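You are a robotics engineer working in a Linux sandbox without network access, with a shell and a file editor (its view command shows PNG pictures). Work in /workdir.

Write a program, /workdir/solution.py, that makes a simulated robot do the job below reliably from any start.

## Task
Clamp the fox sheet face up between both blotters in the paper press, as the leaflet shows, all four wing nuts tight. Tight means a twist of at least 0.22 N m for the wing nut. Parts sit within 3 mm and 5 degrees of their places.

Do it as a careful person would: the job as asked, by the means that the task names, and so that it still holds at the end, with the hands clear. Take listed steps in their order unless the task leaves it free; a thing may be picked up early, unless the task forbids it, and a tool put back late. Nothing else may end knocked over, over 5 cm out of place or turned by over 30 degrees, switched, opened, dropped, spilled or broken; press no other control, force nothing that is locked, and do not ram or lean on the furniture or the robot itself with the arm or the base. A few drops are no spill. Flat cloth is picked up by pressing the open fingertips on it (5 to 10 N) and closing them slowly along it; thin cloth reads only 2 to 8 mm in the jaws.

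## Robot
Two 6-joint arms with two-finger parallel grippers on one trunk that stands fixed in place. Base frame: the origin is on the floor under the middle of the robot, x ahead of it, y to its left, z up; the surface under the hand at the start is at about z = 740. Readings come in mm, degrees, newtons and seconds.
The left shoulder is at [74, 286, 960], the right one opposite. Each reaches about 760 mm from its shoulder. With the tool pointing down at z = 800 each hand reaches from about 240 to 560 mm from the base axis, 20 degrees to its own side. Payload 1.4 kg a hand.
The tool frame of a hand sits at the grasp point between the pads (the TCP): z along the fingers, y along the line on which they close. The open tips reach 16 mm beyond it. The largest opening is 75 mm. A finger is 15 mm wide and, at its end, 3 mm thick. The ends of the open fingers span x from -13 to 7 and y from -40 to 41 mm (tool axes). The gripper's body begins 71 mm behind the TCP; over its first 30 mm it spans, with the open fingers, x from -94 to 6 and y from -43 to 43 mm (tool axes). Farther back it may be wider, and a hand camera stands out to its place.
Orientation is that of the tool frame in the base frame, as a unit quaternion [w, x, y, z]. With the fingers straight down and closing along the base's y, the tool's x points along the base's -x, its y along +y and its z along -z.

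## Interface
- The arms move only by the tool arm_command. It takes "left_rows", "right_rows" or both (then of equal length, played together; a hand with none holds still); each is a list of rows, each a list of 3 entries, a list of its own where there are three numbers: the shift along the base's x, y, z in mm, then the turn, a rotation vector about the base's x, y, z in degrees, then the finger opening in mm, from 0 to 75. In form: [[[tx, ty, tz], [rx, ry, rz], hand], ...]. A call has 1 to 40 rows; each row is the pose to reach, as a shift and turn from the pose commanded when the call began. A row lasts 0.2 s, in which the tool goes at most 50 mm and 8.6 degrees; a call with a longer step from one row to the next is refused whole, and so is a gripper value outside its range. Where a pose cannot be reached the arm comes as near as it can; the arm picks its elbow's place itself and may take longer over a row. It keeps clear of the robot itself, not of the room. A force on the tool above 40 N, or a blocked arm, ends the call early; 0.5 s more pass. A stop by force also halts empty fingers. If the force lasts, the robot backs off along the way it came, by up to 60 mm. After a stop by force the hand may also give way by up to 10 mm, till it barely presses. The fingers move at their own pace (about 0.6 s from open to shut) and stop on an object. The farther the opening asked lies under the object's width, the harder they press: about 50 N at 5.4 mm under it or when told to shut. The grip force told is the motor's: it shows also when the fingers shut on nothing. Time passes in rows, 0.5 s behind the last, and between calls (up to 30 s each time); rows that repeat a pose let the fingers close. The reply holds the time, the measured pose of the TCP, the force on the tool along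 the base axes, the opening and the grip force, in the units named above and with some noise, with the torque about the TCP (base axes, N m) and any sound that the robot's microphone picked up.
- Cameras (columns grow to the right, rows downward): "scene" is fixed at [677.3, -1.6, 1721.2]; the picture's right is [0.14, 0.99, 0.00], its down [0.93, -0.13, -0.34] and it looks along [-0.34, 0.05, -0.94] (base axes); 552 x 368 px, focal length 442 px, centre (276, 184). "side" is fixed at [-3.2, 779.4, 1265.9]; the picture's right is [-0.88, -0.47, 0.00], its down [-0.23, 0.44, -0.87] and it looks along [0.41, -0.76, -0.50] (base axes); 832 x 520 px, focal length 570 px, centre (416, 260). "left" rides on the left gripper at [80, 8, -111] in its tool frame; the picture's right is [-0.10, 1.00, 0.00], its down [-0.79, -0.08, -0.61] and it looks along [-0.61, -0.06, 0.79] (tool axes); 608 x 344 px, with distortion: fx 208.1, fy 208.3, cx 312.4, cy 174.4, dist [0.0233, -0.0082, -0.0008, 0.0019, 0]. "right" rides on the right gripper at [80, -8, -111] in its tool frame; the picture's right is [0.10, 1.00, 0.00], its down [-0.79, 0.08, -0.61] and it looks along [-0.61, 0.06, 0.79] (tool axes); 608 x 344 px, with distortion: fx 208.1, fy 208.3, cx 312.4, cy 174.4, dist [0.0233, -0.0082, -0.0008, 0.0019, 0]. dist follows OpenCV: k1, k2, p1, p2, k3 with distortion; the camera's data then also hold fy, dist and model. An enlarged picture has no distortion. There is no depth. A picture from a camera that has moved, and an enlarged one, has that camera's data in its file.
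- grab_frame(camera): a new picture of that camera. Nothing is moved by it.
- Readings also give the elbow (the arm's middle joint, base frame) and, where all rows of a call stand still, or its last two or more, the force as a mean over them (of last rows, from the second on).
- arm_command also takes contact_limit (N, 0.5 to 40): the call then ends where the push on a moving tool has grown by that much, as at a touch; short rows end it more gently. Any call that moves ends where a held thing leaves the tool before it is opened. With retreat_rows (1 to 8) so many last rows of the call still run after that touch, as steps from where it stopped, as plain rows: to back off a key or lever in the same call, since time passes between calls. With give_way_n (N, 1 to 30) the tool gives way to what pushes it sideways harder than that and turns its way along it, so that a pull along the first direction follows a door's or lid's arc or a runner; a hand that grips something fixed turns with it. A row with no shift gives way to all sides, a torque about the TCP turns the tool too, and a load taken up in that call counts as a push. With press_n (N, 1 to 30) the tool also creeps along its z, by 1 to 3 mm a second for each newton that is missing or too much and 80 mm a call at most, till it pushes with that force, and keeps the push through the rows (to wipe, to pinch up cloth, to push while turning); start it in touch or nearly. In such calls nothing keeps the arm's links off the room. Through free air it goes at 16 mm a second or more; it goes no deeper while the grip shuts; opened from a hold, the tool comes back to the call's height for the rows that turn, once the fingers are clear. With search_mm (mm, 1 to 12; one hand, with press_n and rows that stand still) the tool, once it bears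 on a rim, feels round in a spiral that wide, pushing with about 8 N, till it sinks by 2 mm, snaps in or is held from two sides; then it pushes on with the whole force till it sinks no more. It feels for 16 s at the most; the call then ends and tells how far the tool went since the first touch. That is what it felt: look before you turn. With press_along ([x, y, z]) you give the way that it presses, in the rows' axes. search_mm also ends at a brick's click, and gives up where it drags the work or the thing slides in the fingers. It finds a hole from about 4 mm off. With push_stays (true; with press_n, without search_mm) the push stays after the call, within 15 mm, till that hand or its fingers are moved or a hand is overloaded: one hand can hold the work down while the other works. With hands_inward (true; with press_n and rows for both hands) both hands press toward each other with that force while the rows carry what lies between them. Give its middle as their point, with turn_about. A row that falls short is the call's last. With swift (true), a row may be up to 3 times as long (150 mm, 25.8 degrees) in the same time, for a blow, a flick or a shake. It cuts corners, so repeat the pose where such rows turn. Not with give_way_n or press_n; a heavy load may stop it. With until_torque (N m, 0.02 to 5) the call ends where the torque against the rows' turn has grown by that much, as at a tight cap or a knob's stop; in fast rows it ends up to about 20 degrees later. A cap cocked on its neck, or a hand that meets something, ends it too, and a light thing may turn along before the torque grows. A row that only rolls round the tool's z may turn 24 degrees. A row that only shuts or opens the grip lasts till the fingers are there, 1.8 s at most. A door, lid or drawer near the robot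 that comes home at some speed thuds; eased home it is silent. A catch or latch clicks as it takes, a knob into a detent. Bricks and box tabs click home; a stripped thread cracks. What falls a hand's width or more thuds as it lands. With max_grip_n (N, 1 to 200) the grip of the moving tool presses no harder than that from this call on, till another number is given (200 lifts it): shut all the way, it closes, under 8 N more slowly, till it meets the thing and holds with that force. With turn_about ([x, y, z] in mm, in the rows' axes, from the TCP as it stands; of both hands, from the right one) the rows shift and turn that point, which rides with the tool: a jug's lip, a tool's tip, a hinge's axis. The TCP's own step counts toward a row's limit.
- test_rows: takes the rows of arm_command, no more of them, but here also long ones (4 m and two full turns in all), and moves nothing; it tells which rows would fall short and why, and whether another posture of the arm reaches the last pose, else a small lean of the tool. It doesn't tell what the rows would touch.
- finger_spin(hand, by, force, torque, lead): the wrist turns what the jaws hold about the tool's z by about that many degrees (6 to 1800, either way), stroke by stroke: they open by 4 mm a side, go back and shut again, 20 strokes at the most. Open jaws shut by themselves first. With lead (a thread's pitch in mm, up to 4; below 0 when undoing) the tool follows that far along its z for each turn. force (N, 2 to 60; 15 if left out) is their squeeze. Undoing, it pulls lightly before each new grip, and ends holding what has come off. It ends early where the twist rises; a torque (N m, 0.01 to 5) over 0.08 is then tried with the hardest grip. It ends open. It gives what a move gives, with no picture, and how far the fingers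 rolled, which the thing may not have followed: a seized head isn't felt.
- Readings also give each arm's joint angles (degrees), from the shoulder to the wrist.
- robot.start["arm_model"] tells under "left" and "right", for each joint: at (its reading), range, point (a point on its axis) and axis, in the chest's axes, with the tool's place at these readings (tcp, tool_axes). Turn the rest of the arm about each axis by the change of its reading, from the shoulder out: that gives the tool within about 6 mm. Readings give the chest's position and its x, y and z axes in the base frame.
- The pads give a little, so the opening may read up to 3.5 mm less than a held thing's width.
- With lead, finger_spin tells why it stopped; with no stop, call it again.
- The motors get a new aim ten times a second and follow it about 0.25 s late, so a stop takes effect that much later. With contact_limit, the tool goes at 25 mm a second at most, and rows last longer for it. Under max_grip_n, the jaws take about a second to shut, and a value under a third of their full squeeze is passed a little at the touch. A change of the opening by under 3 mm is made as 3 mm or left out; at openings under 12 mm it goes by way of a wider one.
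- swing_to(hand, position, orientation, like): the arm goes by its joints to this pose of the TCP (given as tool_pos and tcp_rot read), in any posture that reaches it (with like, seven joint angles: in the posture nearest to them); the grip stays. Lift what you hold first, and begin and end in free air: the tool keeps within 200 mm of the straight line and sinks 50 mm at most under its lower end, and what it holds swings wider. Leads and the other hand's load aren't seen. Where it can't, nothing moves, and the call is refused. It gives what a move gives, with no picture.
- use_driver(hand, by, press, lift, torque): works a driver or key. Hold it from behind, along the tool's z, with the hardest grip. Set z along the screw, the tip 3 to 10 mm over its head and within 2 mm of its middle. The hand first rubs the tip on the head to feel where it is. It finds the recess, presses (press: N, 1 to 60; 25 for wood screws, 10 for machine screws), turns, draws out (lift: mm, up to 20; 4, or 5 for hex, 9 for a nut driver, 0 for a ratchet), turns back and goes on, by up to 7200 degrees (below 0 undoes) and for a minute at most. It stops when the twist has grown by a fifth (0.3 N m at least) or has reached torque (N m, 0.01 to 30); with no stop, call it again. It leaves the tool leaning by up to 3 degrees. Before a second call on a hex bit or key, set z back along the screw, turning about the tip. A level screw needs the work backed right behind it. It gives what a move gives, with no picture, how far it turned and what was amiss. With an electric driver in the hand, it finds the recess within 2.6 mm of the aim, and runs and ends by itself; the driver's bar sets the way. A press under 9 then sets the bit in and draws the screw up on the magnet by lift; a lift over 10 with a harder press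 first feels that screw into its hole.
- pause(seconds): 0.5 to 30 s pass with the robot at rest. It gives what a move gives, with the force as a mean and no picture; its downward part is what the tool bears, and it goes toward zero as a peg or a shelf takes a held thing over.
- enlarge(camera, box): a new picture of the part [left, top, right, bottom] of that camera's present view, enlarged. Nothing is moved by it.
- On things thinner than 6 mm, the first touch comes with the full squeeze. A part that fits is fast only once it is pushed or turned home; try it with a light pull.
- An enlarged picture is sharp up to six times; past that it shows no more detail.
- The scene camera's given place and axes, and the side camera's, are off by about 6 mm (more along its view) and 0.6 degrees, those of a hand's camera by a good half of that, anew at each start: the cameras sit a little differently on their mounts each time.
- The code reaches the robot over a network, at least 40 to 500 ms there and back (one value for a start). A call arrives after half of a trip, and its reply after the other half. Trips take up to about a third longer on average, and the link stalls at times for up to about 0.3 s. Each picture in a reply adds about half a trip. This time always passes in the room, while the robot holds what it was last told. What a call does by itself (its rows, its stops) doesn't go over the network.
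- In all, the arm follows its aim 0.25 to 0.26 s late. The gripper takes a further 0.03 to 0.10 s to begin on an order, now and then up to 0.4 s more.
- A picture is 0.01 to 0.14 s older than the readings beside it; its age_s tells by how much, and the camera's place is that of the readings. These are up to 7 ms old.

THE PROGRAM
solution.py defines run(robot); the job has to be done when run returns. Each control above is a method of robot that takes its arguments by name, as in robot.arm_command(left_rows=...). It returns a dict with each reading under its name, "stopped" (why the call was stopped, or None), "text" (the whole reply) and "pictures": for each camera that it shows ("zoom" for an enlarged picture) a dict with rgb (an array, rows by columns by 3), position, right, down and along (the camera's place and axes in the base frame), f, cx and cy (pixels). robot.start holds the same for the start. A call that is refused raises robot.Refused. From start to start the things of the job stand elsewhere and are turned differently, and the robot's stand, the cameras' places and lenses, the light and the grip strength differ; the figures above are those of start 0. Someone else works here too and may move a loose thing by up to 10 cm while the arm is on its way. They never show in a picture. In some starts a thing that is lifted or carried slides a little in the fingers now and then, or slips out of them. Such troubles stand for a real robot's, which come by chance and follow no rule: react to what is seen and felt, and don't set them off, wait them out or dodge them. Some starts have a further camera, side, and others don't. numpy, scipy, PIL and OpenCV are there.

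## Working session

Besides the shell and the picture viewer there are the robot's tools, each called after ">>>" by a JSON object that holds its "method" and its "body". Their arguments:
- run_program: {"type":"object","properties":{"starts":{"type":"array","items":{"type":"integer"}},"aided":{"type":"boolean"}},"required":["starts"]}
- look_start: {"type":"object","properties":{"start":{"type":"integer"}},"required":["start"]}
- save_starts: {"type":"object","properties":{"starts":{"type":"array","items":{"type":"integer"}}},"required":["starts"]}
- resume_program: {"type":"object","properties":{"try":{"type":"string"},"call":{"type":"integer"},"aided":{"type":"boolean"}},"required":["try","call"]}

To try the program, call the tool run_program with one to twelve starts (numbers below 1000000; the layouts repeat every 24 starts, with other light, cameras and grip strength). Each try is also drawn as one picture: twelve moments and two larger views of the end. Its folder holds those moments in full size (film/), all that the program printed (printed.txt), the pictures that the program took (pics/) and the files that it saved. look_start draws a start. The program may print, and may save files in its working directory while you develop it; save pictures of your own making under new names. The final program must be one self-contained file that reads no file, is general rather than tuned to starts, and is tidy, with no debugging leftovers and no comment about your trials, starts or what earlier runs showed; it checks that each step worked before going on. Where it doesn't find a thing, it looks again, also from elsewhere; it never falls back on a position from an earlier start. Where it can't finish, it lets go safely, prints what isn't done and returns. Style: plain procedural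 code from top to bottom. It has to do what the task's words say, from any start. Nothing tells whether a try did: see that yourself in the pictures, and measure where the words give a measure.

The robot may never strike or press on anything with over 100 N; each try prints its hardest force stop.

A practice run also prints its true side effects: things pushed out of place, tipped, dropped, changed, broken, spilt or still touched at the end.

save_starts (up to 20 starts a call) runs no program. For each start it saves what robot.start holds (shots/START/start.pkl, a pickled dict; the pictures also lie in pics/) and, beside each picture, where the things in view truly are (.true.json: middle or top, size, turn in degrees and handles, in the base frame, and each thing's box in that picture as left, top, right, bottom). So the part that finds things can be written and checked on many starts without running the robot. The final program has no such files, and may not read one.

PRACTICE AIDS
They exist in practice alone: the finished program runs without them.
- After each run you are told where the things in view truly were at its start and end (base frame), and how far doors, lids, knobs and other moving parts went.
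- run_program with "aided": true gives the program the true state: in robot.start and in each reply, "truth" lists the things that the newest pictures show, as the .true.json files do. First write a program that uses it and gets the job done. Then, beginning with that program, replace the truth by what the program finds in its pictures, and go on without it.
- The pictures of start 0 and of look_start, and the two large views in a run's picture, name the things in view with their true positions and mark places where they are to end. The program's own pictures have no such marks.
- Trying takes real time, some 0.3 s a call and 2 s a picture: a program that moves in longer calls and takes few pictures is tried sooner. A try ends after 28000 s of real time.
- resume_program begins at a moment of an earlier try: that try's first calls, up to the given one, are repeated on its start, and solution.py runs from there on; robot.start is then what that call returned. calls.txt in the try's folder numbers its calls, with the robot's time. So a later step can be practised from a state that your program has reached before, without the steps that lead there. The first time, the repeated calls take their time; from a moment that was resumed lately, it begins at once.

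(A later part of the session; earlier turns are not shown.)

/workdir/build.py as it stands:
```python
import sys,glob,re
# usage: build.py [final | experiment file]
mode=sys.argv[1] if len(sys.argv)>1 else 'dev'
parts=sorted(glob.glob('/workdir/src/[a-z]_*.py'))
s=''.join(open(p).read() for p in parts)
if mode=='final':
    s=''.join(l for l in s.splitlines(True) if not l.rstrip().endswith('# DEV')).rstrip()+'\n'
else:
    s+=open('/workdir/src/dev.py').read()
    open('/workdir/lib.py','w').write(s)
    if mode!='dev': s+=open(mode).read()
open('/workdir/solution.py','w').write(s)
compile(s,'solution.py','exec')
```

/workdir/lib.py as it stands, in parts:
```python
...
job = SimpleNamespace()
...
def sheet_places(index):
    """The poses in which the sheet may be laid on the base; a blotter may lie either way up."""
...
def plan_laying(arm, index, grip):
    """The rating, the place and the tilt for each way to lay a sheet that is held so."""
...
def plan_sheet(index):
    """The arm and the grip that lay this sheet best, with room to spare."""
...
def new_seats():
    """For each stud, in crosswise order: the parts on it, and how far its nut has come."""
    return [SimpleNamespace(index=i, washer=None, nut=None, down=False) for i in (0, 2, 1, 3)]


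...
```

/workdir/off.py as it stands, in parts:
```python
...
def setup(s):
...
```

```bash
cd /workdir && cat src/l_moving.py src/m_steps.py
```

```text
# ---------------------------------------------------------------- moving things to where the arms can work

# The larger this is, in square mm, the later the towed press swings in behind its stud.
SWING_LAG = 36000


def see_press(guesses, reach):
    """Measures with the fixed camera where the closed press stands, which is near one of the guessed bases."""
    plates = [base @ inv(job.base) @ job.plate.T for base in guesses]
    view = scene_view([apply(T, corners(PRESS)) for T in plates], reach + 15)
    guesses = nudged(best_overlaps(view, COVERED_PLATE, plates, reach)[0])
    T, found = best_fit(view, COVERED_PLATE, guesses, 5, [30, 30, 0.02, 0.02, 0.02, 5], 0.9)
    show("press", view, between(plates[0], T), found)  # DEV
    if found < 0.6:
        raise Trouble("the press is not where it was")
    press_is_at(levelled(levelled(T, job.plate.T[2, 3]) @ inv(job.plate.T) @ job.base, BASE_Z))


def leading_seat(shift):
    return max(job.seats, key=lambda seat: stud_tip(seat) @ shift)


def towed(shift):
    """Where the base ends when its leading stud is drawn along by the shift: it swings in behind that stud."""
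    seat, base = leading_seat(shift), job.base
    for _ in range(5):
        tip = stud_tip(seat, base)
        swing_in = np.degrees(np.cross(tip - base[:3, 3], shift / 5)[2] / SWING_LAG)
        base = shifted(turned(base, tip, Z, swing_in), shift / 5)
    return base


def off_path(target, points):
    """How far the points lie from the ground that the press may sweep on its way to the target."""
    way = between(job.base, target)
    return np.min([box_distance(twisted(job.base, share * way * [1, 1, 1, 1, 1, turn]), (*PRESS, 200), points)
                   for share in np.linspace(0, 1, 10) for turn in (0.3, 1.5)], axis=0)


def within_one_reach(base, spare):
    seats = sorted(job.seats, key=lambda seat: -stud_tip(seat, base)[0])
    return any(all(spin_room(arm, seat, base) > spare for seat in seats) for arm in job.arms)


def working_place():
    """The nearest place for the press where one hand can turn all four nuts."""
    if within_one_reach(job.base, 6 if job.home is None else 2) and over_board(job.base[:3, 3], -22):
        return job.base
    rack = apply(job.rack, along_sides(corners((50, 70)), 6)[0])
    grid = itertools.product(range(-200, 41, 10), range(-105, 361, 15), [0])
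    shifts = sorted(grid, key=lambda d: np.hypot(1.2 * d[0], d[1]))
    bases = [towed(np.array(shift, float)) for shift in shifts if np.hypot(*shift[:2]) > 24]
    for inset, spare in ((72, 15), (58, 12), (45, 9), (40, 7), (32, 5)):
        for base in bases:
            if (over_board(base[:3, 3], -inset) and within_one_reach(base, spare)
                    and off_path(base, rack).min() > min(10, off_path(job.base, rack).min() - 3)):
                return base
    raise Trouble("there is no place where a hand reaches all four studs")


def haul(arm, way, weight=0.0):
    """Slides the gripped press along the twist, bearing this weight, and lets go; tells how far the hand came.

    The pull that this takes is learnt from how far the soft arm falls short or runs ahead.
    """
    start, length, share = tool_pose(arm), np.linalg.norm(way[:2]) + 0.01, 0.0
    pull = 2 * unit(way[:3])
    for _ in range(int(length / 20) + 10):
        step = 30 if (1 - share) * length > 50 else 15
        goal = twisted(start, way * min(share + step / length, 1))
        goal[2, 3] = tool_pose(arm)[2, 3]
        arm.burden = -pull - weight * Z
        checked(glide(arm, goal, speed=6))
        share = between(start, tool_pose(arm))[:2] @ way[:2] / length ** 2
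        log("haul", share * length, pull[:2], between(goal, tool_pose(arm)), arm.force)  # DEV
        if (1 - share) * length < 3 or arm.adrift:
            break
        short = between(tool_pose(arm), goal)[:3] * [1, 1, 0]
        pull = pull + (0.09 if short @ pull > 0 else 0.16) * short
        pull = pull * min(1, 16 / np.linalg.norm(pull))
    arm.burden = 0 * Z
    checked(send(arm, joint_rows(arm, [arm.q], 8)))
    come = between(start, tool_pose(arm)) * [1, 1, 0, 0, 0, 1]
    let_go(arm, NUT_OPENING, "laid")
    checked(rise(arm, 45))
    park(arm)
    return come


def take_stud(arm, seat, yaw):
    if seat.nut:
        foot, gap, wings = come_to_nut(arm, seat)
        return take_hub(arm, foot + gap * Z, wings_at(arm, foot, wings)[0])

    def round_stud(tip):
        return tips_round(tip - 4 * Z, pointing_down(yaw, SPIN_LEAN), tip[2] - 0.75 * bare_length(seat))

    tip = stud_tip(seat)
    travel(arm, shifted(round_stud(tip), 22 * Z), 36)
    tip = find_stud(hand_view(arm, [tip, tip - 20 * Z], 26), seat, tip, 18)
    checked(glide(arm, shifted(round_stud(tip), 14 * Z), round_stud(tip), speed=8))
    return shut_round(arm, round_stud(tip), 8)


def tow_press(target):
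    """Draws the press along by a stud, so that nothing rubs on the sheets, which are not clamped yet."""
    seat = leading_seat(between(job.base, target)[:3])
    shift, options = stud_tip(seat, target) - stud_tip(seat), []
    for arm, turn in itertools.product(job.arms, range(-80, 81, 20)):
        yaw = heading(stud_tip(seat) - arm.root) + turn
        T = on_stud(seat, yaw, SPIN_LEAN)
        room = min(room_for(arm, T, NUT_OPENING, names_at(seat)), joints_for(arm, shifted(T, shift + 40 * Z))[1], 12)
        options.append((room - abs(turn) / 100, arm, yaw))
    room, arm, yaw = max(options, key=lambda o: o[0])
    if room < 0:
        raise Trouble("no hand can draw the press to where it is wanted")
    log("TOW", arm.name, seat.index, shift, between(job.base, target), room)  # DEV
    job.home = job.base if job.home is None else job.home
    take_stud(arm, seat, yaw)
    guess = towed(haul(arm, np.r_[shift, 0, 0, 0])[:3])
    see_press([turned(guess, stud_tip(seat, guess), Z, a) for a in (0, 4, -4, 8, -8, 12, -12, 16, -16)], 16)
    rel("blotter", "press plate")  # DEV


def plan_slide(target):
    """The arm and the grip on the handle with which the press can be slid to the target."""
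    options, skip = [], ["handle", "plate", "stud", "base"] + [name_of(part) for part in press_parts()]
    for arm, (grip, lean) in itertools.product(job.arms, handle_grips()):
        ends = [job.plate.T @ grip, target @ inv(job.base) @ job.plate.T @ grip]
        room = room_along(arm, ends + [shifted(T, 45 * Z) for T in ends])
        if (room > 1 and posture_ok(arm, ends[0], HANDLE_OPENING, 1, skip[:2])
                and posture_ok(arm, ends[1], HANDLE_OPENING, 5, skip)):
            options.append((min(room, 24) - abs(lean) / 4, arm, grip))
    if not options:
        raise Trouble("no hand can slide the press to where it is wanted")
    return max(options, key=lambda o: o[0])[1:]


def slide_press(target):
    """Slides the clamped press by its handle, with a part of its weight taken off the board."""
    arm, grip = plan_slide(target)
    log("SLIDE", arm.name, grip[:3, 2], between(job.base, target))  # DEV
    plate = job.plate.T
    take_handle(arm, grip)
    come = haul(arm, between(job.base, target), 4)
    job.plate.T = plate
    see_press(swivelled(twisted(job.base, come), (0, 4, -4)), 20)
    rel("blotter", "press plate")  # DEV


def setting_down(kind, hold, R, spot):
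    """The tool pose, turned as R, in which the held part or the fingers just touch the spot."""
    T = pose(R, spot - R @ apply(hold, kind.middle))
    lowest = np.vstack([apply(T @ hold, np.vstack(kind.body)), apply(T, TIP_CORNERS)])[:, 2].min()
    return shifted(T, (spot[2] - lowest) * Z)


def righting_lean(kind, hold, wanted=0):
    """The lean in which the hand holds the part most nearly at the wanted tilt, and by how much it misses that."""
    tilts = {lean: tipped(kind, pose(pointing_down(0, lean), 0 * Z) @ hold) for lean in range(-28, 45, 3)}
    return min(((lean, abs(tilt - wanted)) for lean, tilt in tilts.items()), key=lambda item: item[1])


def free_spots(part, near, target):
    """Places on the board with room for the fingers and off the press's way; roomy ones near the point come first."""
    grid = itertools.product(np.arange(30 - BOARD[0], 120, 20), np.arange(30 - BOARD[1], BOARD[1] - 29, 20), [0])
    spots = apply(job.board, list(grid))
    room = clearances(np.c_[spots + 8 * Z, np.zeros(len(spots))][:, None], ["table", "board", name_of(part)]).min(0)
    cost = np.linalg.norm(spots - near, axis=1) - np.minimum(room, 60) - 25 * over_board(spots, -45)
    free = (room > 42) & (off_path(target, spots) > 52)
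    return spots[free][np.argsort(cost[free])]


def ways_to_take(part, righting, original=None):
    """Arm, grip (turn and lean) and the lean for setting down, for the proper grips on a part; the best first.

    A nut that has tipped beyond its side is righted in steps, from one way of resting to the next.
    """
    options, tilt = [], tilt_of(part.T)
    for_nut = (0, 35) if tilt < 105 else (85, 12) if tilt < 150 else (118, 12)
    wanted, allowed = (0, 50) if part.kind is WASHER else for_nut
    skews = (0, 10, -10, 20, -20) if part.kind is WASHER and not lies_flat(part) else (0,)
    for arm, lean in itertools.product(job.arms, range(-25, 45, 6)):
        for turn, askew in itertools.product([best_grip(arm, part, lean)[1]] if lies_flat(part) else (0, 180), skews):
            T = grip_pose(part, turn + askew, lean)
            later, miss = righting_lean(part.kind, inv(T) @ part.T, wanted) if righting else (lean, 0)
            room = room_for(arm, T, grip_size(part)[1], [name_of(original or part)]) if miss < allowed else 0
            if room > 0:
                rating = min(room, 8) - miss / 2 - (abs(lean - 8) + abs(later - 8)) / 12 - abs(askew) / 2 + whim()
                options.append((rating, arm, (turn + askew, lean), later))
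    return [option[1:] for option in sorted(options, key=lambda o: -o[0])]


def ways_to_pinch(part):
    """The same for any way at all to get the fingertips round a part that is hemmed in."""
    options = []
    for arm, grip in itertools.product(job.arms, itertools.product(range(0, 360, 15), range(-24, 45, 11), (0, 5, -5))):
        turn, lean, back = grip
        room = room_for(arm, grip_pose(part, *grip), grip_size(part, turn)[1], [name_of(part)])
        if room > 0:
            rating = min(room, 5) - abs(back) / 3 - abs(lean - 8) / 12 - abs(wrap(turn, 90)) / 30 + whim()
            options.append((rating, arm, grip, lean))
    return [option[1:] for option in sorted(options, key=lambda o: -o[0])]


def plan_setting_down(arm, part, hold, lean, takers, target):
    """The tool pose that sets the part on a free spot: upright for one of the takers, else ready for righting.

    A nut is held poorly by its wing tips, so it is not carried far that way.
    """
    near = np.mean([hand.root * [1, 1, 0] + [330, 0, BOARD_Z] for hand in [arm] + takers[:1]], axis=0)
    if part.kind is NUT and not lies_flat(part):
        near, takers = (3 * part.T[:3, 3] + near) / 4, takers and job.arms
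    for spot in free_spots(part, near, target)[:40]:
        for turn in (0, 30, -30, 60, -60, 90, -90):
            T = setting_down(part.kind, hold, pointing_down(heading(spot - arm.root) + turn, lean), spot)
            if room_for(arm, T, grip_size(part)[1], [name_of(part)]) < 3:
                continue
            laid = SimpleNamespace(kind=part.kind, T=T @ hold)
            if tipped(part.kind, laid.T) > 55:
                if ways_to_take(laid, True, part):
                    return T
                continue
            laid.T = levelled(laid.T, spot[2] - underside(part.kind))
            if not takers or any(best_grip(taker, laid, SPIN_LEAN, part)[0] > 4 for taker in takers):
                return T
    return None


def set_down(arm, T):
    part = arm.held
    travel(arm, shifted(T, 35 * Z))
    settle(arm, shifted(T, 35 * Z), 3, 2)
    try:
        bear_down(arm, T, 2)
    except Slip:
        print("A part shifted in the fingers as it was set down.")
    let_go(arm, min(75, max(arm.gap, grip_size(part)[0]) + 16))
    checked(rise(arm, 40))
    look_at(arm, part, 14)
    to_floor(part)


def moves_for(parts, takers):
    """Parts, each with ways to take it and with the hands that should reach it afterwards; the most useful first."""
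    for righting, wanted in ((True, takers), (True, []), (False, [])):
        for part in parts:
            if (wanted is takers or not lies_flat(part)) and whim() < 4:
                yield part, ways_to_take(part, righting), wanted
    for part in parts:
        yield part, ways_to_pinch(part), []


def move_small(parts, takers, target):
    """Brings one of the washers or nuts to a free spot off the press's way, if it can be upright and to a taker."""
    for part, ways, wanted in moves_for(parts, takers):
        for arm, grip, later in ways[:12]:
            T = plan_setting_down(arm, part, inv(grip_pose(part, *grip)) @ part.T, later, wanted, target)
            if T is not None:
                log("MOVE", arm.name, part.T[:3, 3], tilt_of(part.T), grip, later, T[:3, 3])  # DEV
                if pick_small(arm, part, *grip):
                    set_down(arm, T)
                return
    raise Trouble("no hand can move a loose part to a better place")


# ---------------------------------------------------------------- the steps of the job

def loose(parts):
    return [part for part in parts if part.state == "loose"]


def in_the_way(target):
    """The loose parts that the press would meet on its way to the target."""
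    if np.linalg.norm(between(job.base, target)) < 1:
        return []
    return [part for part in loose(job.washers + job.nuts) if off_path(target, part.T[:3, 3]) < 16 + part.kind.half[0]]


def plan_washer(target):
    """The best way to bring a flat washer straight to a bare stud, or None; those in the press's way go first."""
    options, first = [], [name_of(part) for part in in_the_way(target)]
    for arm, lean in itertools.product(job.arms, (SPIN_LEAN, 0, 22)):
        takes = [best_grip(arm, part, lean) + (part,) for part in loose(job.washers) if lies_flat(part)]
        puts = [best_approach(arm, seat, lean) + (seat,) for seat in job.seats if not seat.washer]
        for (take_room, turn, part), (put_room, yaw, seat) in itertools.product(takes, puts):
            if take_room > 0 and put_room > 3:
                rating = min(take_room, put_room, 8) - abs(lean - SPIN_LEAN) / 6 + 20 * (name_of(part) in first)
                options.append((rating + whim(), arm, part, turn, lean, seat, yaw))
    return max(options, key=lambda o: o[0])[1:] if options else None


def bring_press():
    """Looks afresh at the press's way to its working place; clears a part off that way, or else tows the press."""
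    survey()
    target = working_place()
    if in_the_way(target):
        move_small(in_the_way(target), [], target)
    elif target is not job.base:
        tow_press(target)


def put_washers():
    for _ in range(20):
        bare = [seat for seat in job.seats if not seat.washer]
        if not bare:
            rel("blotter", "press plate", "spacer washer"); snapshot("washers")  # DEV
            return
        if not loose(job.washers):
            raise Trouble("a washer was not found")
        target = working_place()
        option = plan_washer(target)
        takers = [arm for arm in job.arms if any(best_approach(arm, seat, SPIN_LEAN)[0] > 3 for seat in bare)]
        if option:
            arm, part, turn, lean, seat, yaw = option
            log("WASHER", arm.name, part.T[:3, 3], turn, lean, seat.index, yaw)  # DEV
            if pick_small(arm, part, turn, lean):
                fit_washer(arm, seat, yaw)
        elif target is job.base or takers and (in_the_way(target) or not all(map(lies_flat, loose(job.washers)))):
            first = [name_of(part) for part in in_the_way(target)]
            washers = sorted(loose(job.washers), key=lambda washer: (name_of(washer) not in first, lies_flat(washer)))
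            move_small(washers, takers, target)
        else:
            bring_press()
    raise Trouble("the washers are not all on")


def plan_nut():
    """The best way to bring a standing nut straight to a stud that has none, or None."""
    options = []
    for seat in job.seats:
        for arm in [] if seat.nut else spinners(seat):
            for part in filter(lies_flat, loose(job.nuts)):
                room, turn = best_grip(arm, part, SPIN_LEAN)
                if room > 0:
                    rating = min(room, 6) + min(spin_room(arm, seat), 10) / 2 - part.T[1, 3] / 1000 + whim()
                    options.append((rating, arm, part, turn, seat))
    return max(options, key=lambda o: o[0])[1:] if options else None


def bring_nut(bare):
    """Starts a nut on a stud or, where none lies ready for that, moves one to where it can be taken to the bare one."""
    option = plan_nut()
    if option:
        arm, part, turn, seat = option
        log("NUT", arm.name, part.T[:3, 3], turn, seat.index)  # DEV
        if pick_small(arm, part, turn, SPIN_LEAN):
            start_nut(arm, seat)
    else:
        move_small(sorted(loose(job.nuts), key=lambda nut: -nut.T[1, 3] - 30 * whim()), spinners(bare), job.base)


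def put_nuts():
    for _ in range(30):
        target = working_place()
        started = [seat for seat in job.seats if seat.nut and not seat.down]
        bare = [seat for seat in job.seats if not seat.nut]
        if target is not job.base:
            bring_press()
        elif started:
            seat = started[0]
            run_down(min(spinners(seat), key=lambda arm: np.linalg.norm(tool_pose(arm)[:3, 3] - stud_tip(seat))), seat)
            rel("blotter", "fox sheet"); snapshot("down%d" % sum(seat.down for seat in job.seats))  # DEV
        elif not bare:
            return
        elif not loose(job.nuts):
            raise Trouble("a nut was not found")
        else:
            bring_nut(bare[0])
    raise Trouble("the nuts are not all on")


def tighten_nuts():
    """Goes round crosswise until none of the nuts gives any more at the full twist."""
    firm = 0
    for seat in job.seats * 9:
        arms = spinners(seat)
        if not arms:
            bring_press()
            continue
        tight, went = tighten(max(arms, key=lambda arm: arm.side), seat)
        firm = 0 if not tight else firm + 1 if went < 12 else 1
        rel("blotter", "press plate")  # DEV
        if firm == 4:
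            snapshot("tight")  # DEV
            return
    raise Trouble("the nuts are not all tight")


def return_press():
    for shift, turn in ((5, 3), (8, 5), (20, 10)):
        way = between(job.base, job.base if job.home is None else job.home)
        if np.linalg.norm(way[:2]) < shift and abs(way[5]) < turn:
            return
        slide_press(job.home)
    raise Trouble("the press is not back at its place")


def calibrate_arms():
    for arm in job.arms:
        if not arm.calibrated:
            calibrate(arm)
    snapshot("cal")  # DEV


# ---------------------------------------------------------------- recovery

def put_away(arm):
    """Sets a held washer or nut down on a free spot."""
    part = arm.held
    checked(rise(arm, 35))
    T = plan_setting_down(arm, part, arm.hold, righting_lean(part.kind, arm.hold)[0], [], job.base)
    if T is None:
        raise Trouble("there is no free spot for the part in the hand")
    set_down(arm, T)


def on_a_stud(part, T):
    """Whether the part is a nut that is so low over a stud that its thread may have taken."""
    return part.kind is NUT and any(np.linalg.norm(T[:3, 3] - stud_tip(seat) + 8 * Z) < 14 for seat in job.seats)


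def make_safe(arm):
    """Relaxes the arm, sets down what it holds, except a sheet, and takes the hand clear."""
    part = arm.held
    arm.burden = arm.burden * Z * (not job.closed)
    note(job.robot.pause(seconds=1))
    if arm.adrift:
        regain(arm)
    send(arm, joint_rows(arm, [against_friction(arm, arm.q, arm.q)], 8))
    if any(part is sheet for sheet in job.sheets):
        checked(rise(arm, 30))
        return
    if part is job.plate and arm.gap > 12 and not job.closed:
        put_plate_back(arm)
    elif part and part is not job.plate and arm.gap > 2 and not on_a_stud(part, tool_pose(arm) @ arm.hold):
        put_away(arm)
    release(arm)


def release(arm):
    """Opens the hand where it is and takes it up where it is near anything."""
    arm.burden = 0 * Z
    let_go(arm, max(arm.opening, arm.gap + 20))
    if job.closed:
        job.plate.T, job.plate.state = plate_place(), "laid"
    if clearance(arm_balls(arm, arm.q, arm.opening)) < 25:
        rise(arm, 40)


def lower_load(arm):
    """Lowers what the hand holds until it is just over whatever is beneath."""
    for _ in range(4):
        rise(arm, -max(0, clearance(tool_balls(tool_pose(arm), arm.opening, arm.load))), 8)


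def withdraw(arm):
    """Lets go safely of anything that the hand still holds and folds the arm away."""
    for action in (make_safe, lower_load, release):
        try:
            if arm.held or arm.opening < 10:
                action(arm)
        except job.mishaps as trouble:
            print("While letting go: %s." % trouble)
    try:
        park(arm)
    except job.mishaps as trouble:
        print("The %s arm is not folded away: %s." % (arm.name, trouble))


def progress():
    return job.stacked + job.closed + sum(bool(seat.washer) + bool(seat.nut) + seat.down for seat in job.seats)


def whim():
    """A random amount for rating a choice; it grows with each setback without progress, so other ways get tried."""
    return 2.5 * job.setbacks * job.chance.random() if job.setbacks and progress() <= job.reached else 0.0


def attempt(step):
    """Runs a step; after trouble it makes the hands safe, looks round anew and goes on with the step."""
    job.setbacks, job.reached = 0, progress()
    while True:
        try:
            if job.troubled:
                for arm in job.arms:
                    make_safe(arm)
                survey()
                job.troubled = False
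            return step()
        except job.mishaps as trouble:
            log("TROUBLE", step.__name__, repr(trouble), "" if isinstance(trouble, Trouble) else __import__("traceback").format_exc()); snapshot("trouble%d" % job.calls)  # DEV
            job.setbacks = 1 if progress() > job.reached else job.setbacks + 1
            job.troubled, job.reached = True, max(job.reached, progress())
            if job.setbacks == 12:
                raise Trouble(str(trouble))


def start_job(robot):
    job.robot, job.mishaps = robot, (Trouble, robot.Refused, ValueError, cv2.error)
    job.robot = Spy(robot)  # DEV
    job.arms = [make_arm("left"), make_arm("right")]
    note(robot.start)
    job.scene_pose = camera_pose(robot.start["pictures"]["scene"])
    job.sheets, job.plate = [new_part(kind, None, "racked") for kind, _, _ in SLOTS], new_part(PLATE, None)
    job.washers, job.nuts, job.seats = [], [], new_seats()
    job.base = job.home = None
    job.setbacks, job.chance = 0, np.random.default_rng(0)
    job.stacked, job.surveyed, job.closed, job.troubled = 0, False, False, False


STEPS = [(survey, "finding the parts"), (calibrate_arms, "calibrating the arms"), (stack_sheets, "laying the sheets"),
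         (lay_plate, "laying the plate"), (survey, "finding the washers and nuts"),
         (put_washers, "putting on the washers"), (put_nuts, "putting on the nuts"),
         (tighten_nuts, "tightening the nuts"), (survey, "looking at the press"),
         (return_press, "sliding the press back to its place")]


def do_steps(steps):
    for i, (step, _) in enumerate(steps):
        try:
            attempt(step)
        except Trouble as trouble:
            print("Not done: %s (%s)." % (", ".join(name for _, name in steps[i:]), trouble))
            return False
    return True


def run(robot):
    start_job(robot)
    if do_steps(STEPS):
        print("The press is loaded and its four nuts are tight.")
    for arm in job.arms:
        withdraw(arm)
```

```bash
cd /workdir && cat off.py src/dev.py; cat t9.py; cat exp20.py
```

```text
# offline job state from the saved truth
from lib import *
import json,glob,lib
class FR:
    Refused=Exception
def things(s):
    d={}
    for f in glob.glob(f'shots/{s}/pics/*.true.json'):
        t=json.load(open(f));th=t if isinstance(t,list) else t.get('things',t)
        for x in th: d[(x['name'],tuple(x['centre']))]=x
    return list(d.values())
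def setup(s):
    job.truth=None;job.surveyed=True;job.home=None;job.setbacks=0;job.chance=np.random.default_rng(0)
    r=FR();r.start=pickle.load(open(f'shots/{s}/start.pkl','rb'));job.robot=r
    job.arms=[make_arm('left'),make_arm('right')];note(r.start)
    for a in job.arms: a.q=np.array([85*a.side,-5,5,-20,0,0.]);a.command=forward(a,a.q)
    job.scene_pose=camera_pose(r.start['pictures']['scene'])
    th=things(s);g=lambda n:[x for x in th if x['name']==n]
    h=dict(centre=np.add(g('fox sheet')[0]['centre'],[0,-49,0]),yaw=-90);job.board=flat(h['centre'][0]-45,h['centre'][1]+260,748,0)
    b=g('press base')[0];job.base=flat(*b['centre'][:2],BASE_Z,b['yaw']+90)
    job.base=job.base@flat(0,0,0,0 if b['size'][0]<b['size'][1] else 90)
    p=g('press plate')[0];job.plate=new_part(PLATE,flat(*p['centre'][:2],748,p['yaw']+(90 if p['size'][0]<p['size'][1] else 0)))
    job.rack=flat(*h['centre'][:2],748,h['yaw']+90)
    job.sheets=[new_part(k,slot_pose(job.rack,i),'racked') for i,(k,_,_) in enumerate(SLOTS)]
    job.washers=[]
    for w in g('spacer washer'):
        c=np.array(w['centre']);T=flat(*c)
        if w.get('tilt',0)>10:
            l=apply(inv(job.board),c);ax=int(np.argmax(np.abs(l[:2])-BOARD));dn=job.board[:3,ax]*np.sign(l[ax])
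            T=pose(rot(np.cross(Z,dn),w['tilt']),c)
        job.washers.append(new_part(WASHER,T))
    job.nuts=[]
    for n in g('wing nut'):
        c=n['centre']
        job.nuts.append(new_part(NUT,flat(c[0],c[1],748+8,n['yaw'])@pose(rot(X,-90),-10*Y) if n.get('tilt',0)>45 else flat(c[0],c[1],748,n['yaw'])))
lib.log=lambda *a:print(*[('%.1f'%x if isinstance(x,(float,np.floating)) else x) for x in a])
def after_sheets():
    for i,sh in enumerate(job.sheets): sh.T=sheet_places(i)[0];sh.state='laid'
# development aids
import pickle, time, os
np.set_printoptions(precision=2, suppress=True, linewidth=200)
_n = [0]
def log(*a):
    with open('log.txt', 'a') as f:
        print('[%.0f #%d]' % (getattr(job, 'now', 0), getattr(job, 'calls', 0)), *[('%.2f' % x if isinstance(x, (float, np.floating)) else x) for x in a], file=f)
def overlay(view):
    im = np.ascontiguousarray(view.image[:, :, ::-1].astype('u1'))
    v, uv, w, g = getattr(job, 'last_fit', (None,) * 4)
    if v is view:
        for p, gg, ww in zip(uv, g, w):
            if abs(p).max() < 5000: cv2.circle(im, (int(p[0]), int(p[1])), 1, (0, 255, 0) if gg > .3 else (0, 0, 255) if ww > .3 else (255, 0, 0), -1)
    return im
def show(name, view, *a, **extra):
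    _n[0] += 1
    os.makedirs('dbg', exist_ok=True)
    f = 'dbg/%03d_%s' % (_n[0], name)
    cv2.imwrite(f + '.jpg', overlay(view), [1, 88])
    pickle.dump(dict(rgb=view.image.astype('u1'), T=view.T, f=view.f, centre=view.centre, screens=view.screens, tools=[tool_pose(x) for x in job.arms], gaps=[x.gap for x in job.arms], **extra), open(f + '.pkl', 'wb'))
    log(f[4:], *a)
def load_view(f):
    d = pickle.load(open(f, 'rb'))
    return SimpleNamespace(image=d['rgb'].astype('f4'), decoys=np.zeros(d['rgb'].shape[:2], 'f4'), **d)
class Spy:
    def __init__(s, r): s.r = r; s.start = r.start; s.Refused = r.Refused; job.calls = 0; job.truth = r.start.get('truth')
    def __getattr__(s, k):
        def call(**kw):
            job.calls += 1
            r = getattr(s.r, k)(**kw)
            job.now = r.get('time_s', getattr(job, 'now', 0))
            if r.get('truth'): job.truth = r['truth']
            odd = [l for l in r['text'].split('\n') if not l.startswith(('time_s', 'left_', 'right_', 'chest', 'left joints', 'right joints', 'taken')) and 'times; it has' not in l]
            if odd: log('   >>', k, ' | '.join(odd)[:400])
            return r
        return call
KINDS = dict(NUT=NUT, WASHER=WASHER, PLATE=PLATE, BLOTTER=BLOTTER, FOX=FOX)
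class _P(pickle.Pickler):
    def persistent_id(s, o):
        for k, v in KINDS.items():
            if o is v: return k
class _U(pickle.Unpickler):
    def persistent_load(s, k): return KINDS[k]
def snapshot(name):
    d = {k: v for k, v in vars(job).items() if k not in ('robot', 'last_fit', 'mishaps')}
    with open('state_%s.pkl' % name, 'wb') as f: _P(f).dump((d, job.robot.start))
    log('snapshot', name)
def load_state(f):
    d, start = _U(open(f, 'rb')).load()
    vars(job).update(d)
    for a in job.arms: a.burden = getattr(a, 'burden', 0 * Z)
    for k, v in dict(setbacks=0, chance=np.random.default_rng(0), home=None, stacked=3, surveyed=True, troubled=False, closed=job.plate.state=='laid').items():
        if not hasattr(job, k): setattr(job, k, v)
    if not hasattr(job, 'seats'): job.seats = new_seats()
    return start
def restore(robot, f):
    start = load_state(f); calls = job.calls
    now = robot.start
    job.mishaps = (Trouble, robot.Refused, ValueError, cv2.error)
    job.robot = Spy(robot); job.robot.start = start; job.calls = calls
    if 'left_tool_pos' in now: note(now)
def truth(name):
    return [t for t in job.truth if t['name'] == name]
def shot(name, cam, P, pad):
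    if cam == 'side': v = enlarged('side', camera_pose(job.robot.start['pictures']['side']), P, pad)
    elif cam == 'scene': v = scene_view(P, pad)
    else: v = hand_view(cam, P, pad)
    show(name, v); return v
def record(arm, part, options):
    with open('moves.pkl', 'ab') as f: pickle.dump((arm.name, np.array([inverse(arm, T)[0] for T in part]), arm.q, arm.held and arm.held.kind.half[0], arm.force, arm.torque, arm.gap, list(options)), f)
def rel(*names):
    if not job.truth: return
    job.robot.grab_frame(camera='scene')
    if not truth('press base'): return log('TRUE no base')
    b=truth('press base')[0]
    log('TRUE',b['centre'][:2],b['yaw'],[(t['name'][-5:],np.subtract(t['centre'],b['centre']).tolist(),wrap(t['yaw']-b['yaw'],180),t['tilt']) for name in names for t in truth(name) if t['tilt'] not in (88,92) and t is not b])

def resume(robot, name):
    import glob
    best = None
    for f in sorted(glob.glob('/workdir/runs/*/state_%s.pkl' % name))[::-1][:60]:
        d, _ = _U(open(f, 'rb')).load()
        miss = abs(d['now'] - robot.start['time_s'])
        if best is None or miss < best[0]: best = (miss, f)
        if miss < 1.2: break
    restore(robot, best[1]); log('RESUMED', best[1][14:], best[0])

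def tr(name,near):
    job.robot.grab_frame(camera='scene')
    c=[t for t in job.truth if t['name']==name]
    if not c: log('TRUE none',name);return
    t=min(c,key=lambda t:np.linalg.norm(np.subtract(t['centre'],near)))
    log('TRUE',t['name'],t['centre'],t.get('yaw'),t.get('tilt'))
    return t

def probe(arm, seat):
    foot, gap, wings = come_to_nut(arm, seat)
    take_hub(arm, foot, wings_at(arm, foot, wings)[0])
    q0 = arm.q.copy(); c0 = inverse(arm, arm.command)[0]; out = []
    for k in range(1, 30):
        T = turned(forward(arm, c0), forward(arm, q0)[:3, 3], Z, -1.2 * k)
        send(arm, [T, T, T])
        out.append((round(float(q0[5] - arm.q[5]), 1), round(float(arm.torque[2]), 2)))
        if arm.torque[2] > 0.6: break
    log('PROBE', seat.index, out)
    send(arm, [forward(arm, arm.q)]); fingers(arm, NUT_OPENING)
    log('PROBE went', wings - see_nut(arm, seat, foot, gap, wings + np.arange(0, 180, 15))[2])
    rise(arm, 35)
# dry run of the planners on all layouts
from off import *
import time,sys
def sim(s):
    setup(s);after_sheets();job.seats=new_seats();job.home=None;home=job.base
    job.plate.T=plate_place();job.plate.state='laid'
    ev=[]
    for a in job.arms: a.errors[12]=float(os.environ.get('DX',0))
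    lib.log=lambda *a:None;lib.snapshot=lambda *a:None
    def pick(arm,part,turn,lean,back=0):
        T=grip_pose(part,turn,lean,back);arm.held=part;part.state='held';carry(arm,inv(T)@part.T);ev.append(arm.name[0].upper()+('w' if part.kind is WASHER else 'n')+('' if lean==11 else str(lean)));return True
    def fw(arm,seat,yaw):
        w=arm.held;w.T=flat(*stud_tip(seat)-(bare_length(seat)-4)*Z);w.state='on';seat.washer=w;arm.held=arm.load=None;ev[-1]+='>%d'%seat.index
    def sn(arm,seat):
        n=arm.held;n.T=flat(*stud_tip(seat)-9*Z);n.state='on';seat.nut=n;seat.down=True;arm.held=arm.load=None;ev[-1]+='>%d'%seat.index
    def sd(arm,T):
        p=arm.held;t=tilt_of(T@arm.hold);p.T=levelled(T@arm.hold,BOARD_Z-underside(p.kind));p.state='loose';arm.held=arm.load=None;ev[-1]+='~t%.0f'%t
    def dp(t):
        ev.append("TOW(%.0f,%.0f,%.0f)"%tuple(between(job.base,t)[[0,1,5]]));job.home=home;press_is_at(t)
    lib.survey=lambda:None
    lib.pick_small,lib.fit_washer,lib.start_nut,lib.set_down,lib.tow_press=pick,fw,sn,sd,dp
    t0=time.time()
    try:
        put_washers();put_nuts()
        if job.home is not None: ev.append("back "+plan_slide(job.home)[0].name)
    except Trouble as e: ev.append('TROUBLE '+str(e))
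    print(s,' '.join(ev),'%.0fs'%(time.time()-t0),flush=True)
for s in map(int,sys.argv[1:]): sim(s)
def run(robot):
    restore(robot, '/workdir/runs/061_start100/state_trouble568.pkl'); job.troubled = True
    do_steps(STEPS[5:6])
    for arm in job.arms: withdraw(arm)
```

```bash
cd /workdir && sed -i 's/sheet_places(i)\[0\]/next(sheet_places(i))/' off.py && python3 build.py && cat > t56.py <<'E'
from off import *
import sys,time
for s in map(int,sys.argv[1:]):
    setup(s);job.seats=new_seats();out=[]
    for i,sh in enumerate(job.sheets):
        try:
            arm,grip=plan_sheet(i);o=max(plan_laying(arm,i,grip),key=lambda o:o[0])
            out.append('%s t%d r%.0f'%(arm.name[0],o[2],o[0]))
        except Trouble as e: out.append('TROUBLE')
        sh.T=next(sheet_places(i));sh.state='laid'
    print(s,out,flush=True)
E
(python3 t56.py $(seq 0 11) > /tmp/a.txt & python3 t56.py $(seq 12 23) > /tmp/b.txt; wait; cat /tmp/a.txt /tmp/b.txt)
```

```text
0 ['TROUBLE', 'r t36 r8', 'r t36 r8']
1 ['r t36 r8', 'r t36 r8', 'r t36 r8']
2 ['r t36 r8', 'r t36 r8', 'r t36 r8']
3 ['r t36 r8', 'r t36 r8', 'r t36 r8']
4 ['r t36 r8', 'r t36 r8', 'r t36 r8']
5 ['r t56 r-16', 'r t36 r8', 'r t36 r8']
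6 ['r t36 r8', 'r t36 r8', 'r t36 r8']
7 ['r t36 r8', 'r t36 r8', 'r t36 r8']
8 ['r t36 r8', 'r t36 r8', 'r t36 r8']
9 ['r t36 r8', 'r t36 r8', 'r t36 r8']
10 ['r t36 r8', 'r t36 r8', 'r t36 r8']
11 ['r t36 r8', 'r t36 r8', 'r t36 r8']
12 ['r t36 r8', 'r t36 r8', 'r t36 r8']
13 ['r t36 r8', 'r t36 r8', 'r t36 r8']
14 ['r t36 r8', 'r t36 r8', 'r t36 r8']
15 ['r t36 r8', 'r t36 r8', 'r t36 r8']
16 ['r t36 r8', 'r t36 r8', 'r t36 r8']
17 ['r t36 r8', 'r t36 r8', 'r t36 r8']
18 ['r t36 r8', 'r t36 r8', 'r t36 r8']
19 ['r t36 r8', 'r t36 r8', 'r t36 r8']
20 ['r t40 r4', 'r t36 r8', 'r t36 r8']
21 ['r t36 r8', 'r t36 r8', 'r t36 r8']
22 ['r t36 r8', 'l t36 r6', 'r t36 r8']
23 ['r t36 r8', 'r t36 r8', 'r t36 r8']
```

```bash
cd /workdir && cat src/c_vis.py src/d_shapes.py
```

```text
# ---------------------------------------------------------------- pictures

def camera_pose(picture):
    axes = np.c_[picture["right"], picture["down"], picture["along"]]
    return pose(Rotation.from_matrix(axes).as_matrix(), picture["position"])


def make_view(picture, T):
    """A picture from a camera at T; screens are bodies that hide things, decoys mark edges that are not to count."""
    image = picture["rgb"].astype("f4")
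    return SimpleNamespace(image=image, T=T, f=picture["f"], centre=np.array([picture["cx"], picture["cy"]]),
                           screens=[], decoys=np.zeros(image.shape[:2], "f4"))


def altered(view, **changes):
    return SimpleNamespace(**{**vars(view), **changes})


def project(view, P):
    Q = (np.asarray(P, float) - view.T[:3, 3]) @ view.T[:3, :3]
    return Q[..., :2] / np.maximum(Q[..., 2:], 1) * view.f + view.centre


def back_project(view, pixels, z):
    """Where the rays through the pixels meet the level z."""
    xy = (np.asarray(pixels, float) - view.centre) / view.f
    rays = np.concatenate([xy, np.ones_like(xy[..., :1])], -1) @ view.T[:3, :3].T
    return view.T[:3, 3] + rays * (z - view.T[2, 3]) / rays[..., 2:]


def sample(image, pixels):
    grid = (pixels.reshape(len(pixels), -1, 2) - 0.5).astype("f4")
    values = cv2.remap(image, grid, None, cv2.INTER_LINEAR, borderMode=cv2.BORDER_REPLICATE)
    return values.reshape(pixels.shape[:-1] + image.shape[2:])


def enlarged(camera, T, points, pad):
    """An enlarged picture, from a camera at pose T, that holds the points and pad mm round them."""
    whole = make_view(job.robot.start["pictures"][camera], T)
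    size = np.array(whole.image.shape[1::-1], float)
    points = np.reshape(points, (-1, 3))
    pixels = project(whole, points)
    border = pad * whole.f / max(60, apply(inv(T), points)[:, 2].mean())
    low, high = np.clip(pixels.min(0) - border, 0, size), np.clip(pixels.max(0) + border, 0, size)
    half = size / 2 * np.clip(((high - low) / size).max(), 1 / 6, 0.97)
    middle = np.clip((low + high) / 2, half, size - half)
    box = [int(round(v)) for v in np.r_[middle - half, middle + half]]
    return make_view(job.robot.enlarge(camera=camera, box=box)["pictures"]["zoom"], T)


def finger_bodies(arm):
    rim = np.array([[7, 0, 17], [-6, 0, 17], [7, 4, 17], [-6, 4, 17], [7, 17, -30], [7, 0, -30],
                    [-48, 0, -30], [-48, 8, -30]]) + arm.gap / 2 * Y
    return [apply(tool_pose(arm), rim * [1, side, 1]) for side in (1, -1)]


def arm_bodies(arm, q):
    """Convex bodies round the gripper, its camera and the forearm."""
    T, joints = true_pose(arm, q), chain(arm, q + arm.errors[:6])[0] + arm.errors[12:15]
    return [apply(T, block((52, 45), -200, -30) - 45 * X), apply(T, block((55, 20), -142, -100) + 55 * X),
            (joints[2:5, None] + 36 * np.vstack([np.eye(3), -np.eye(3)])).reshape(-1, 3)]


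def scene_view(points, pad):
    view = enlarged("scene", job.scene_pose, points, pad)
    for arm in job.arms:
        view.screens += finger_bodies(arm) + arm_bodies(arm, arm.q)
    return view


def hand_view(arm, points, pad):
    view = enlarged(arm.name, tool_pose(arm) @ camera_mount(arm), points, pad)
    view.screens = finger_bodies(arm)
    return view


def mark_decoy(view, outline, width):
    pixels = np.round(project(view, outline) - 0.5).astype("i4")
    cv2.polylines(view.decoys, [pixels], True, 1.0, int(width * pixels_per_mm(view, flat(*outline[0]))) + 1)


def in_sight(view, P, border=3):
    pixels = project(view, P)
    return ((pixels > border) & (pixels < np.array(view.image.shape[1::-1]) - border)).all(-1)


# ---------------------------------------------------------------- colours

def tints(colour):
    """Logarithms of red over green, blue over green, and green."""
    logs = np.log(colour + 4)
    return logs[..., 0] - logs[..., 1], logs[..., 2] - logs[..., 1], logs[..., 1]


def woody(colour):
    red, blue, _ = tints(colour)
    return ramp(red - blue, 0.10, 0.22) * ramp(red, 0.0, 0.06)


def brassy(colour):
    red, blue, _ = tints(colour)
    return ramp(-blue, 0.12, 0.35) * ramp(-blue - 1.5 * red, -0.05, 0.12)


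def bluish(colour):
    red, blue, _ = tints(colour)
    return ramp(blue - red, 0.2, 0.32) * ramp(blue, 0.04, 0.1)


def steely(colour):
    return ramp(colour[..., 2] / (colour[..., 0] + 10), 0.6, 0.85) * ramp(colour[..., 2], 40, 90)


def greenness(colour):
    red, blue, _ = tints(colour)
    return -red - blue / 2


def darkness(colour):
    return (5.5 - tints(colour)[2]) * (1 - woody(colour) / 4)


def contrast(a, b):
    return np.abs(a - b).sum(-1) / (a + b + 20).sum(-1)


# An edge rule rates the colours just inside, on and just outside a supposed edge.

def dark_line(inside, on, outside):
    sides = np.minimum(inside[..., 1], outside[..., 1])
    return np.clip((sides - on[..., 1]) / (sides + 10), 0, 1) * np.maximum(woody(inside), woody(outside))


def any_edge(inside, on, outside):
    return contrast(inside, outside)


def dark_inside(inside, on, outside):
    return np.maximum((outside - inside).sum(-1), 0) / (inside + outside + 20).sum(-1)


def grey_inside(inside, on, outside):
    less_green = (greenness(outside) - greenness(inside) - 0.04) * ramp(outside[..., 1], 15, 40) * (1 - woody(inside))
    return np.maximum(dark_inside(inside, on, outside), less_green / 2)


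def green_inside(inside, on, outside):
    return contrast(inside, outside) * ramp(greenness(inside) - greenness(outside), 0, 0.08) * (1 - woody(outside))


def bluer(a, b):
    (red, blue, _), (other_red, other_blue, _) = tints(a), tints(b)
    return ramp(blue - red - other_blue + other_red, 0.05, 0.18) * ramp(blue - red, 0, 0.12)


def blue_inside(inside, on, outside):
    return contrast(inside, outside) * np.maximum(bluish(inside), bluer(inside, outside))


def blue_outside(inside, on, outside):
    return contrast(inside, outside) * bluer(outside, inside)


def shaded_outside(inside, on, outside):
    (red, blue, green), (other_red, other_blue, other_green) = tints(inside), tints(outside)
    step = green - np.minimum(other_green, tints(on)[2])
    return step * (1 - ramp(np.abs(blue - red - other_blue + other_red), 0.08, 0.16))


def brass_inside(inside, on, outside):
    return contrast(inside, outside) * np.maximum(brassy(inside) - 0.7 * brassy(outside), 0)


# ---------------------------------------------------------------- shapes

def corners(half, z=0.0):
    a, b = half[:2]
    return np.array([[a, b, z], [-a, b, z], [-a, -b, z], [a, -b, z]], float)


def along_sides(points, count, closed=True):
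    """Points on the sides of a polygon and the directions of these sides."""
    starts, ends = (points, np.roll(points, -1, 0)) if closed else (points[:-1], points[1:])
    share = ((np.arange(count) + 0.5) / count)[:, None]
    P = starts[:, None] + (ends - starts)[:, None] * share
    return P.reshape(-1, 3), np.repeat(unit(ends - starts), count, 0)


def circle(centre, radius, count):
    angles = np.arange(count) * 2 * np.pi / count
    outward = np.c_[np.cos(angles), np.sin(angles), 0 * angles]
    return centre + radius * outward, np.cross(Z, outward)


def cylinder(radius, low, high):
    return np.vstack([circle(z * Z, radius, 32)[0] for z in (low, high)])


def block(half, low, high):
    return np.vstack([corners(half, low), corners(half, high)])


def picture_plane(eye, P, middle):
    """P as seen from the eye, in mm across the line of sight to the middle; anticlockwise stays so."""
    back = unit(eye - middle)
    across = unit(np.cross([0.6, 0.8, 0] if abs(back[2]) > 0.7 else Z, back))
    Q = (P - eye) @ np.c_[across, np.cross(back, across), back]
    return Q[:, :2] * np.linalg.norm(eye - middle) / np.maximum(-Q[:, 2:], 1)


def rim_of(points):
    return cv2.convexHull(points.astype("f4"), returnPoints=False)[:, 0]


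def uncovered(eye, P, parts, margin):
    """Which of the points lie outside the outlines of the convex parts."""
    free, spots = np.ones(len(P), bool), picture_plane(eye, P, P.mean(0))
    for part in parts:
        rim = picture_plane(eye, part, P.mean(0))
        rim = rim[rim_of(rim)]
        side = unit(np.roll(rim, -1, 0) - rim)
        free &= ((spots[:, None] - rim) * np.c_[side[:, 1], -side[:, 0]]).sum(2).max(1) > margin
    return free


def silhouette(eye, parts, step):
    """Points and directions on the outline of a body made of convex parts."""
    points, directions = [], []
    for i, part in enumerate(parts):
        rim = part[rim_of(picture_plane(eye, part, part.mean(0)))]
        sides = np.roll(rim, -1, 0) - rim
        ends = np.cumsum(np.linalg.norm(sides, axis=1))
        marks = np.arange(step / 2, ends[-1], step)
        side = np.searchsorted(ends, marks)
        D = unit(sides[side])
        P = rim[side] + sides[side] - D * (ends[side] - marks)[:, None]
        free = uncovered(eye, P, parts[:i] + parts[i + 1:], step / 3)
        points.append(P[free])
        directions.append(D[free])
    return np.vstack(points), np.vstack(directions)


def make_kind(body, likeness, rule, step, marks=()):
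    """A kind of part: convex pieces, the look of its outline, and edges marked on its top."""
    points = np.vstack(body)
    return SimpleNamespace(body=body, likeness=likeness, rule=rule, step=step, marks=marks,
                           middle=(points.max(0) + points.min(0)) / 2, half=np.ptp(points, axis=0) / 2)


WING = np.array([[x, y, z] for y in (-1.8, 1.8) for x, z in
                 ((5.9, 2.3), (13.2, 4.4), (19.8, 12.6), (17.3, 20.2), (11.6, 20.2), (6.1, 10.1))])
NUT = make_kind([cylinder(7.9, 0, 10.3), WING, WING * [-1, 1, 1]], brassy, brass_inside, 1.2,
                [circle(10.3 * Z, 4.35, 20) + (dark_inside,)])
WASHER = make_kind([cylinder(11, -4, 4)], darkness, grey_inside, 1.5, [circle(4 * Z, 4.4, 20) + (any_edge,)])
PLATE = make_kind([block(PRESS, 0, PLATE_THICK), block(HANDLE, PLATE_THICK, HANDLE_TOP)], woody, any_edge, 8,
                  [circle(stud + PLATE_THICK * Z, 5, 12) + (dark_inside,) for stud in STUDS])
COVERED_PLATE = make_kind(PLATE.body, woody, any_edge, 8)
BASE = make_kind([block(PRESS, -17, 0)], woody, None, 8, [along_sides(corners(OUTLINE), 30) + (dark_line,)])
RIMMED_BASE = make_kind(BASE.body, woody, any_edge, 8, BASE.marks)
BLOTTER = make_kind([block((83, 62), -1, 1)], bluish, blue_inside, 5)
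FOX = make_kind([block((74, 52.5), -0.3, 0.3)], None, any_edge, 5)


def edges_of(kind, eye):
    """The edges (points, directions, rule) that a part shows to an eye given in its own axes."""
    edges = [silhouette(eye, kind.body, kind.step) + (kind.rule,)] if kind.rule else []
    for P, D, rule in kind.marks:
        if unit(eye - P[0])[2] > 0.3:
            free = uncovered(eye, P, kind.body[1:], kind.step / 3)
            edges.append((P[free], D[free], rule))
    return edges


# ---------------------------------------------------------------- fitting shapes to pictures

def pixels_and_normals(view, T, P, D):
    """The pixels of the points P, which run anticlockwise along D as seen, and their outward normals."""
    pixels = project(view, apply(T, P))
    tangent = unit(project(view, apply(T, P + 0.1 * D)) - pixels)
    return pixels, np.c_[-tangent[:, 1], tangent[:, 0]]


def find_edges(view, T, P, D, rule, span):
    """Seeks edges up to span pixels across the projected points: their places, normals and strengths."""
    pixels, normal = pixels_and_normals(view, T, P, D)
    steps = np.arange(-int(2 * span) - 5, int(2 * span) + 6) / 2
    spots = (pixels[:, None, None] + steps[:, None, None] * normal[:, None, None]
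             + np.array([[-1.5], [0], [1.5]]) * (normal[:, ::-1] * [1, -1])[:, None, None])
    profile = sample(view.image, spots).mean(2)
    score, steps = rule(profile[:, :-8], profile[:, 4:-4], profile[:, 8:]), steps[4:-4]
    crests = score[:, 1:-1] * (score[:, 1:-1] >= np.maximum(score[:, :-2], score[:, 2:]))
    crests *= sample(view.decoys, spots[:, 5:-5, 1]) < 0.5
    best, each = np.argmax(crests * (1 - 0.6 * (steps[1:-1] / span) ** 2), 1), np.arange(len(P))
    a, b, c = (score[each, best + i] for i in range(3))
    offset = steps[best + 1] + 0.25 * np.clip((a - c) / (a - 2 * b + c - 1e-9), -1, 1)
    if rule is not dark_line:
        across = profile[each[:, None], best[:, None] + np.arange(11)]
        change = across[:, -1:] - across[:, :1]
        mix = ((across - across[:, :1]) * change).sum(2) / ((change ** 2).sum(2) + 1)
        offset = steps[best + 1] + (5.5 - np.clip(mix, 0, 1).sum(1)) / 2
    return pixels + offset[:, None] * normal, normal, ramp(crests[each, best], 0.025, 0.1)


def fit(view, T, shape, spread, spans, prior=None):
    """Moves the pose T until the shape's edges lie on those in the view.

    The shape is a kind of part or a list of edges; spread tells how far the pose may leave
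    the prior. Returns the pose and the share of the visible edge points that were found.
    """
    prior, stiffness = T if prior is None else prior, 1 / np.square(spread)
    for span in spans:
        seen, total = [], 0
        for P, D, rule in shape if isinstance(shape, list) else edges_of(shape, apply(inv(T), view.T[:3, 3])):
            total += len(P)
            if len(P):
                shown = in_sight(view, apply(T, P)) & uncovered(view.T[:3, 3], apply(T, P), view.screens, 0.5)
                shown &= sample(view.decoys, project(view, apply(T, P))) < 0.5
                if shown.any():
                    seen.append((P[shown],) + find_edges(view, T, P[shown], D[shown], rule, span))
        if not seen:
            return T, 0.0
        P, spots, normal, strength = (np.concatenate(column) for column in zip(*seen))

        def misses(U):
            return ((project(view, apply(U, P)) - spots) * normal).sum(1)

        for step in range(6):
            miss = misses(T)
            J = np.array([misses(twisted(T, 0.01 * e)) - miss for e in np.eye(6)]).T / 0.01
            scale = max(0.8, 0.7 * span * 0.6 ** step)
            weight = strength / (1 + (miss / scale) ** 2) ** 2 / max(1, scale) ** 2
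            T = twisted(T, -np.linalg.solve(J.T @ (J * weight[:, None]) + np.diag(stiffness),
                                            J.T @ (weight * miss) + between(prior, T) * stiffness))
    slack = max(1.5, 0.25 * pixels_per_mm(view, T))
    job.last_fit = view, spots, strength, strength * (np.abs(misses(T)) < slack)  # DEV
    return T, float(np.sum(strength * (np.abs(misses(T)) < slack)) / max(len(P), 0.4 * total))


def pixels_per_mm(view, T):
    return view.f / max(50, apply(inv(view.T), T[:3, 3])[2])


def best_overlaps(view, kind, guesses, reach):
    """The guesses, each moved level by up to reach mm to where it covers the most likeness; best first."""
    scale = pixels_per_mm(view, guesses[0])
    step = max(1.0, reach * scale / 15)
    shifts = np.stack(np.meshgrid(*[np.arange(-15, 16) * step] * 2), -1).reshape(-1, 1, 2)
    likeness = cv2.GaussianBlur(kind.likeness(view.image).astype("f4"), (0, 0), 0.6 * step)
    depth, rated = max(1.3 * step, kind.step * scale * 0.7), []
    for T in guesses:
        outline = silhouette(apply(inv(T), view.T[:3, 3]), kind.body, 2 * kind.step)
        pixels, normal = pixels_and_normals(view, T, *outline)
        inner, outer = (sample(likeness, pixels + side * depth * normal + shifts) for side in (-1, 1))
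        score = np.clip(inner - outer, -0.4, 0.4).mean(1)
        spot = project(view, T[:3, 3]) + shifts[score.argmax(), 0]
        rated.append((score.max(), pose(T[:3, :3], back_project(view, spot, T[2, 3]))))
    return [T for score, T in sorted(rated, key=lambda r: -r[0])]


def best_fit(view, kind, guesses, reach, spread, enough=0.85):
    """The best of the fits that begin at the guesses and seek edges up to reach mm away."""
    first = max(4, min(22, reach * pixels_per_mm(view, guesses[0])))
    spans = [first, 0.6 * first + 1, 0.3 * first + 1.5, 3, 2]
    best = (guesses[0], -1.0)
    for T in guesses:
        best = max(best, fit(view, T, kind, spread, spans), key=lambda result: result[1])
        if best[1] > enough:
            break
    fit(view, best[0], kind, spread, [2])  # DEV
    return best


def locate(view, kind, guesses, reach, spread, tries=3):
    """The pose of a part that lies within reach mm of one of the guesses, and how well it fits."""
    return best_fit(view, kind, best_overlaps(view, kind, guesses, reach)[:tries], 1 + reach / 6, spread)


def nudged(T):
    return [T @ flat(x, y, 0) for x, y in ((0, 0), (4, 0), (-4, 0), (0, 4), (0, -4))]


def swivelled(T, angles):
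    return [pose(rot(Z, a) @ T[:3, :3], T[:3, 3]) for a in angles]
```

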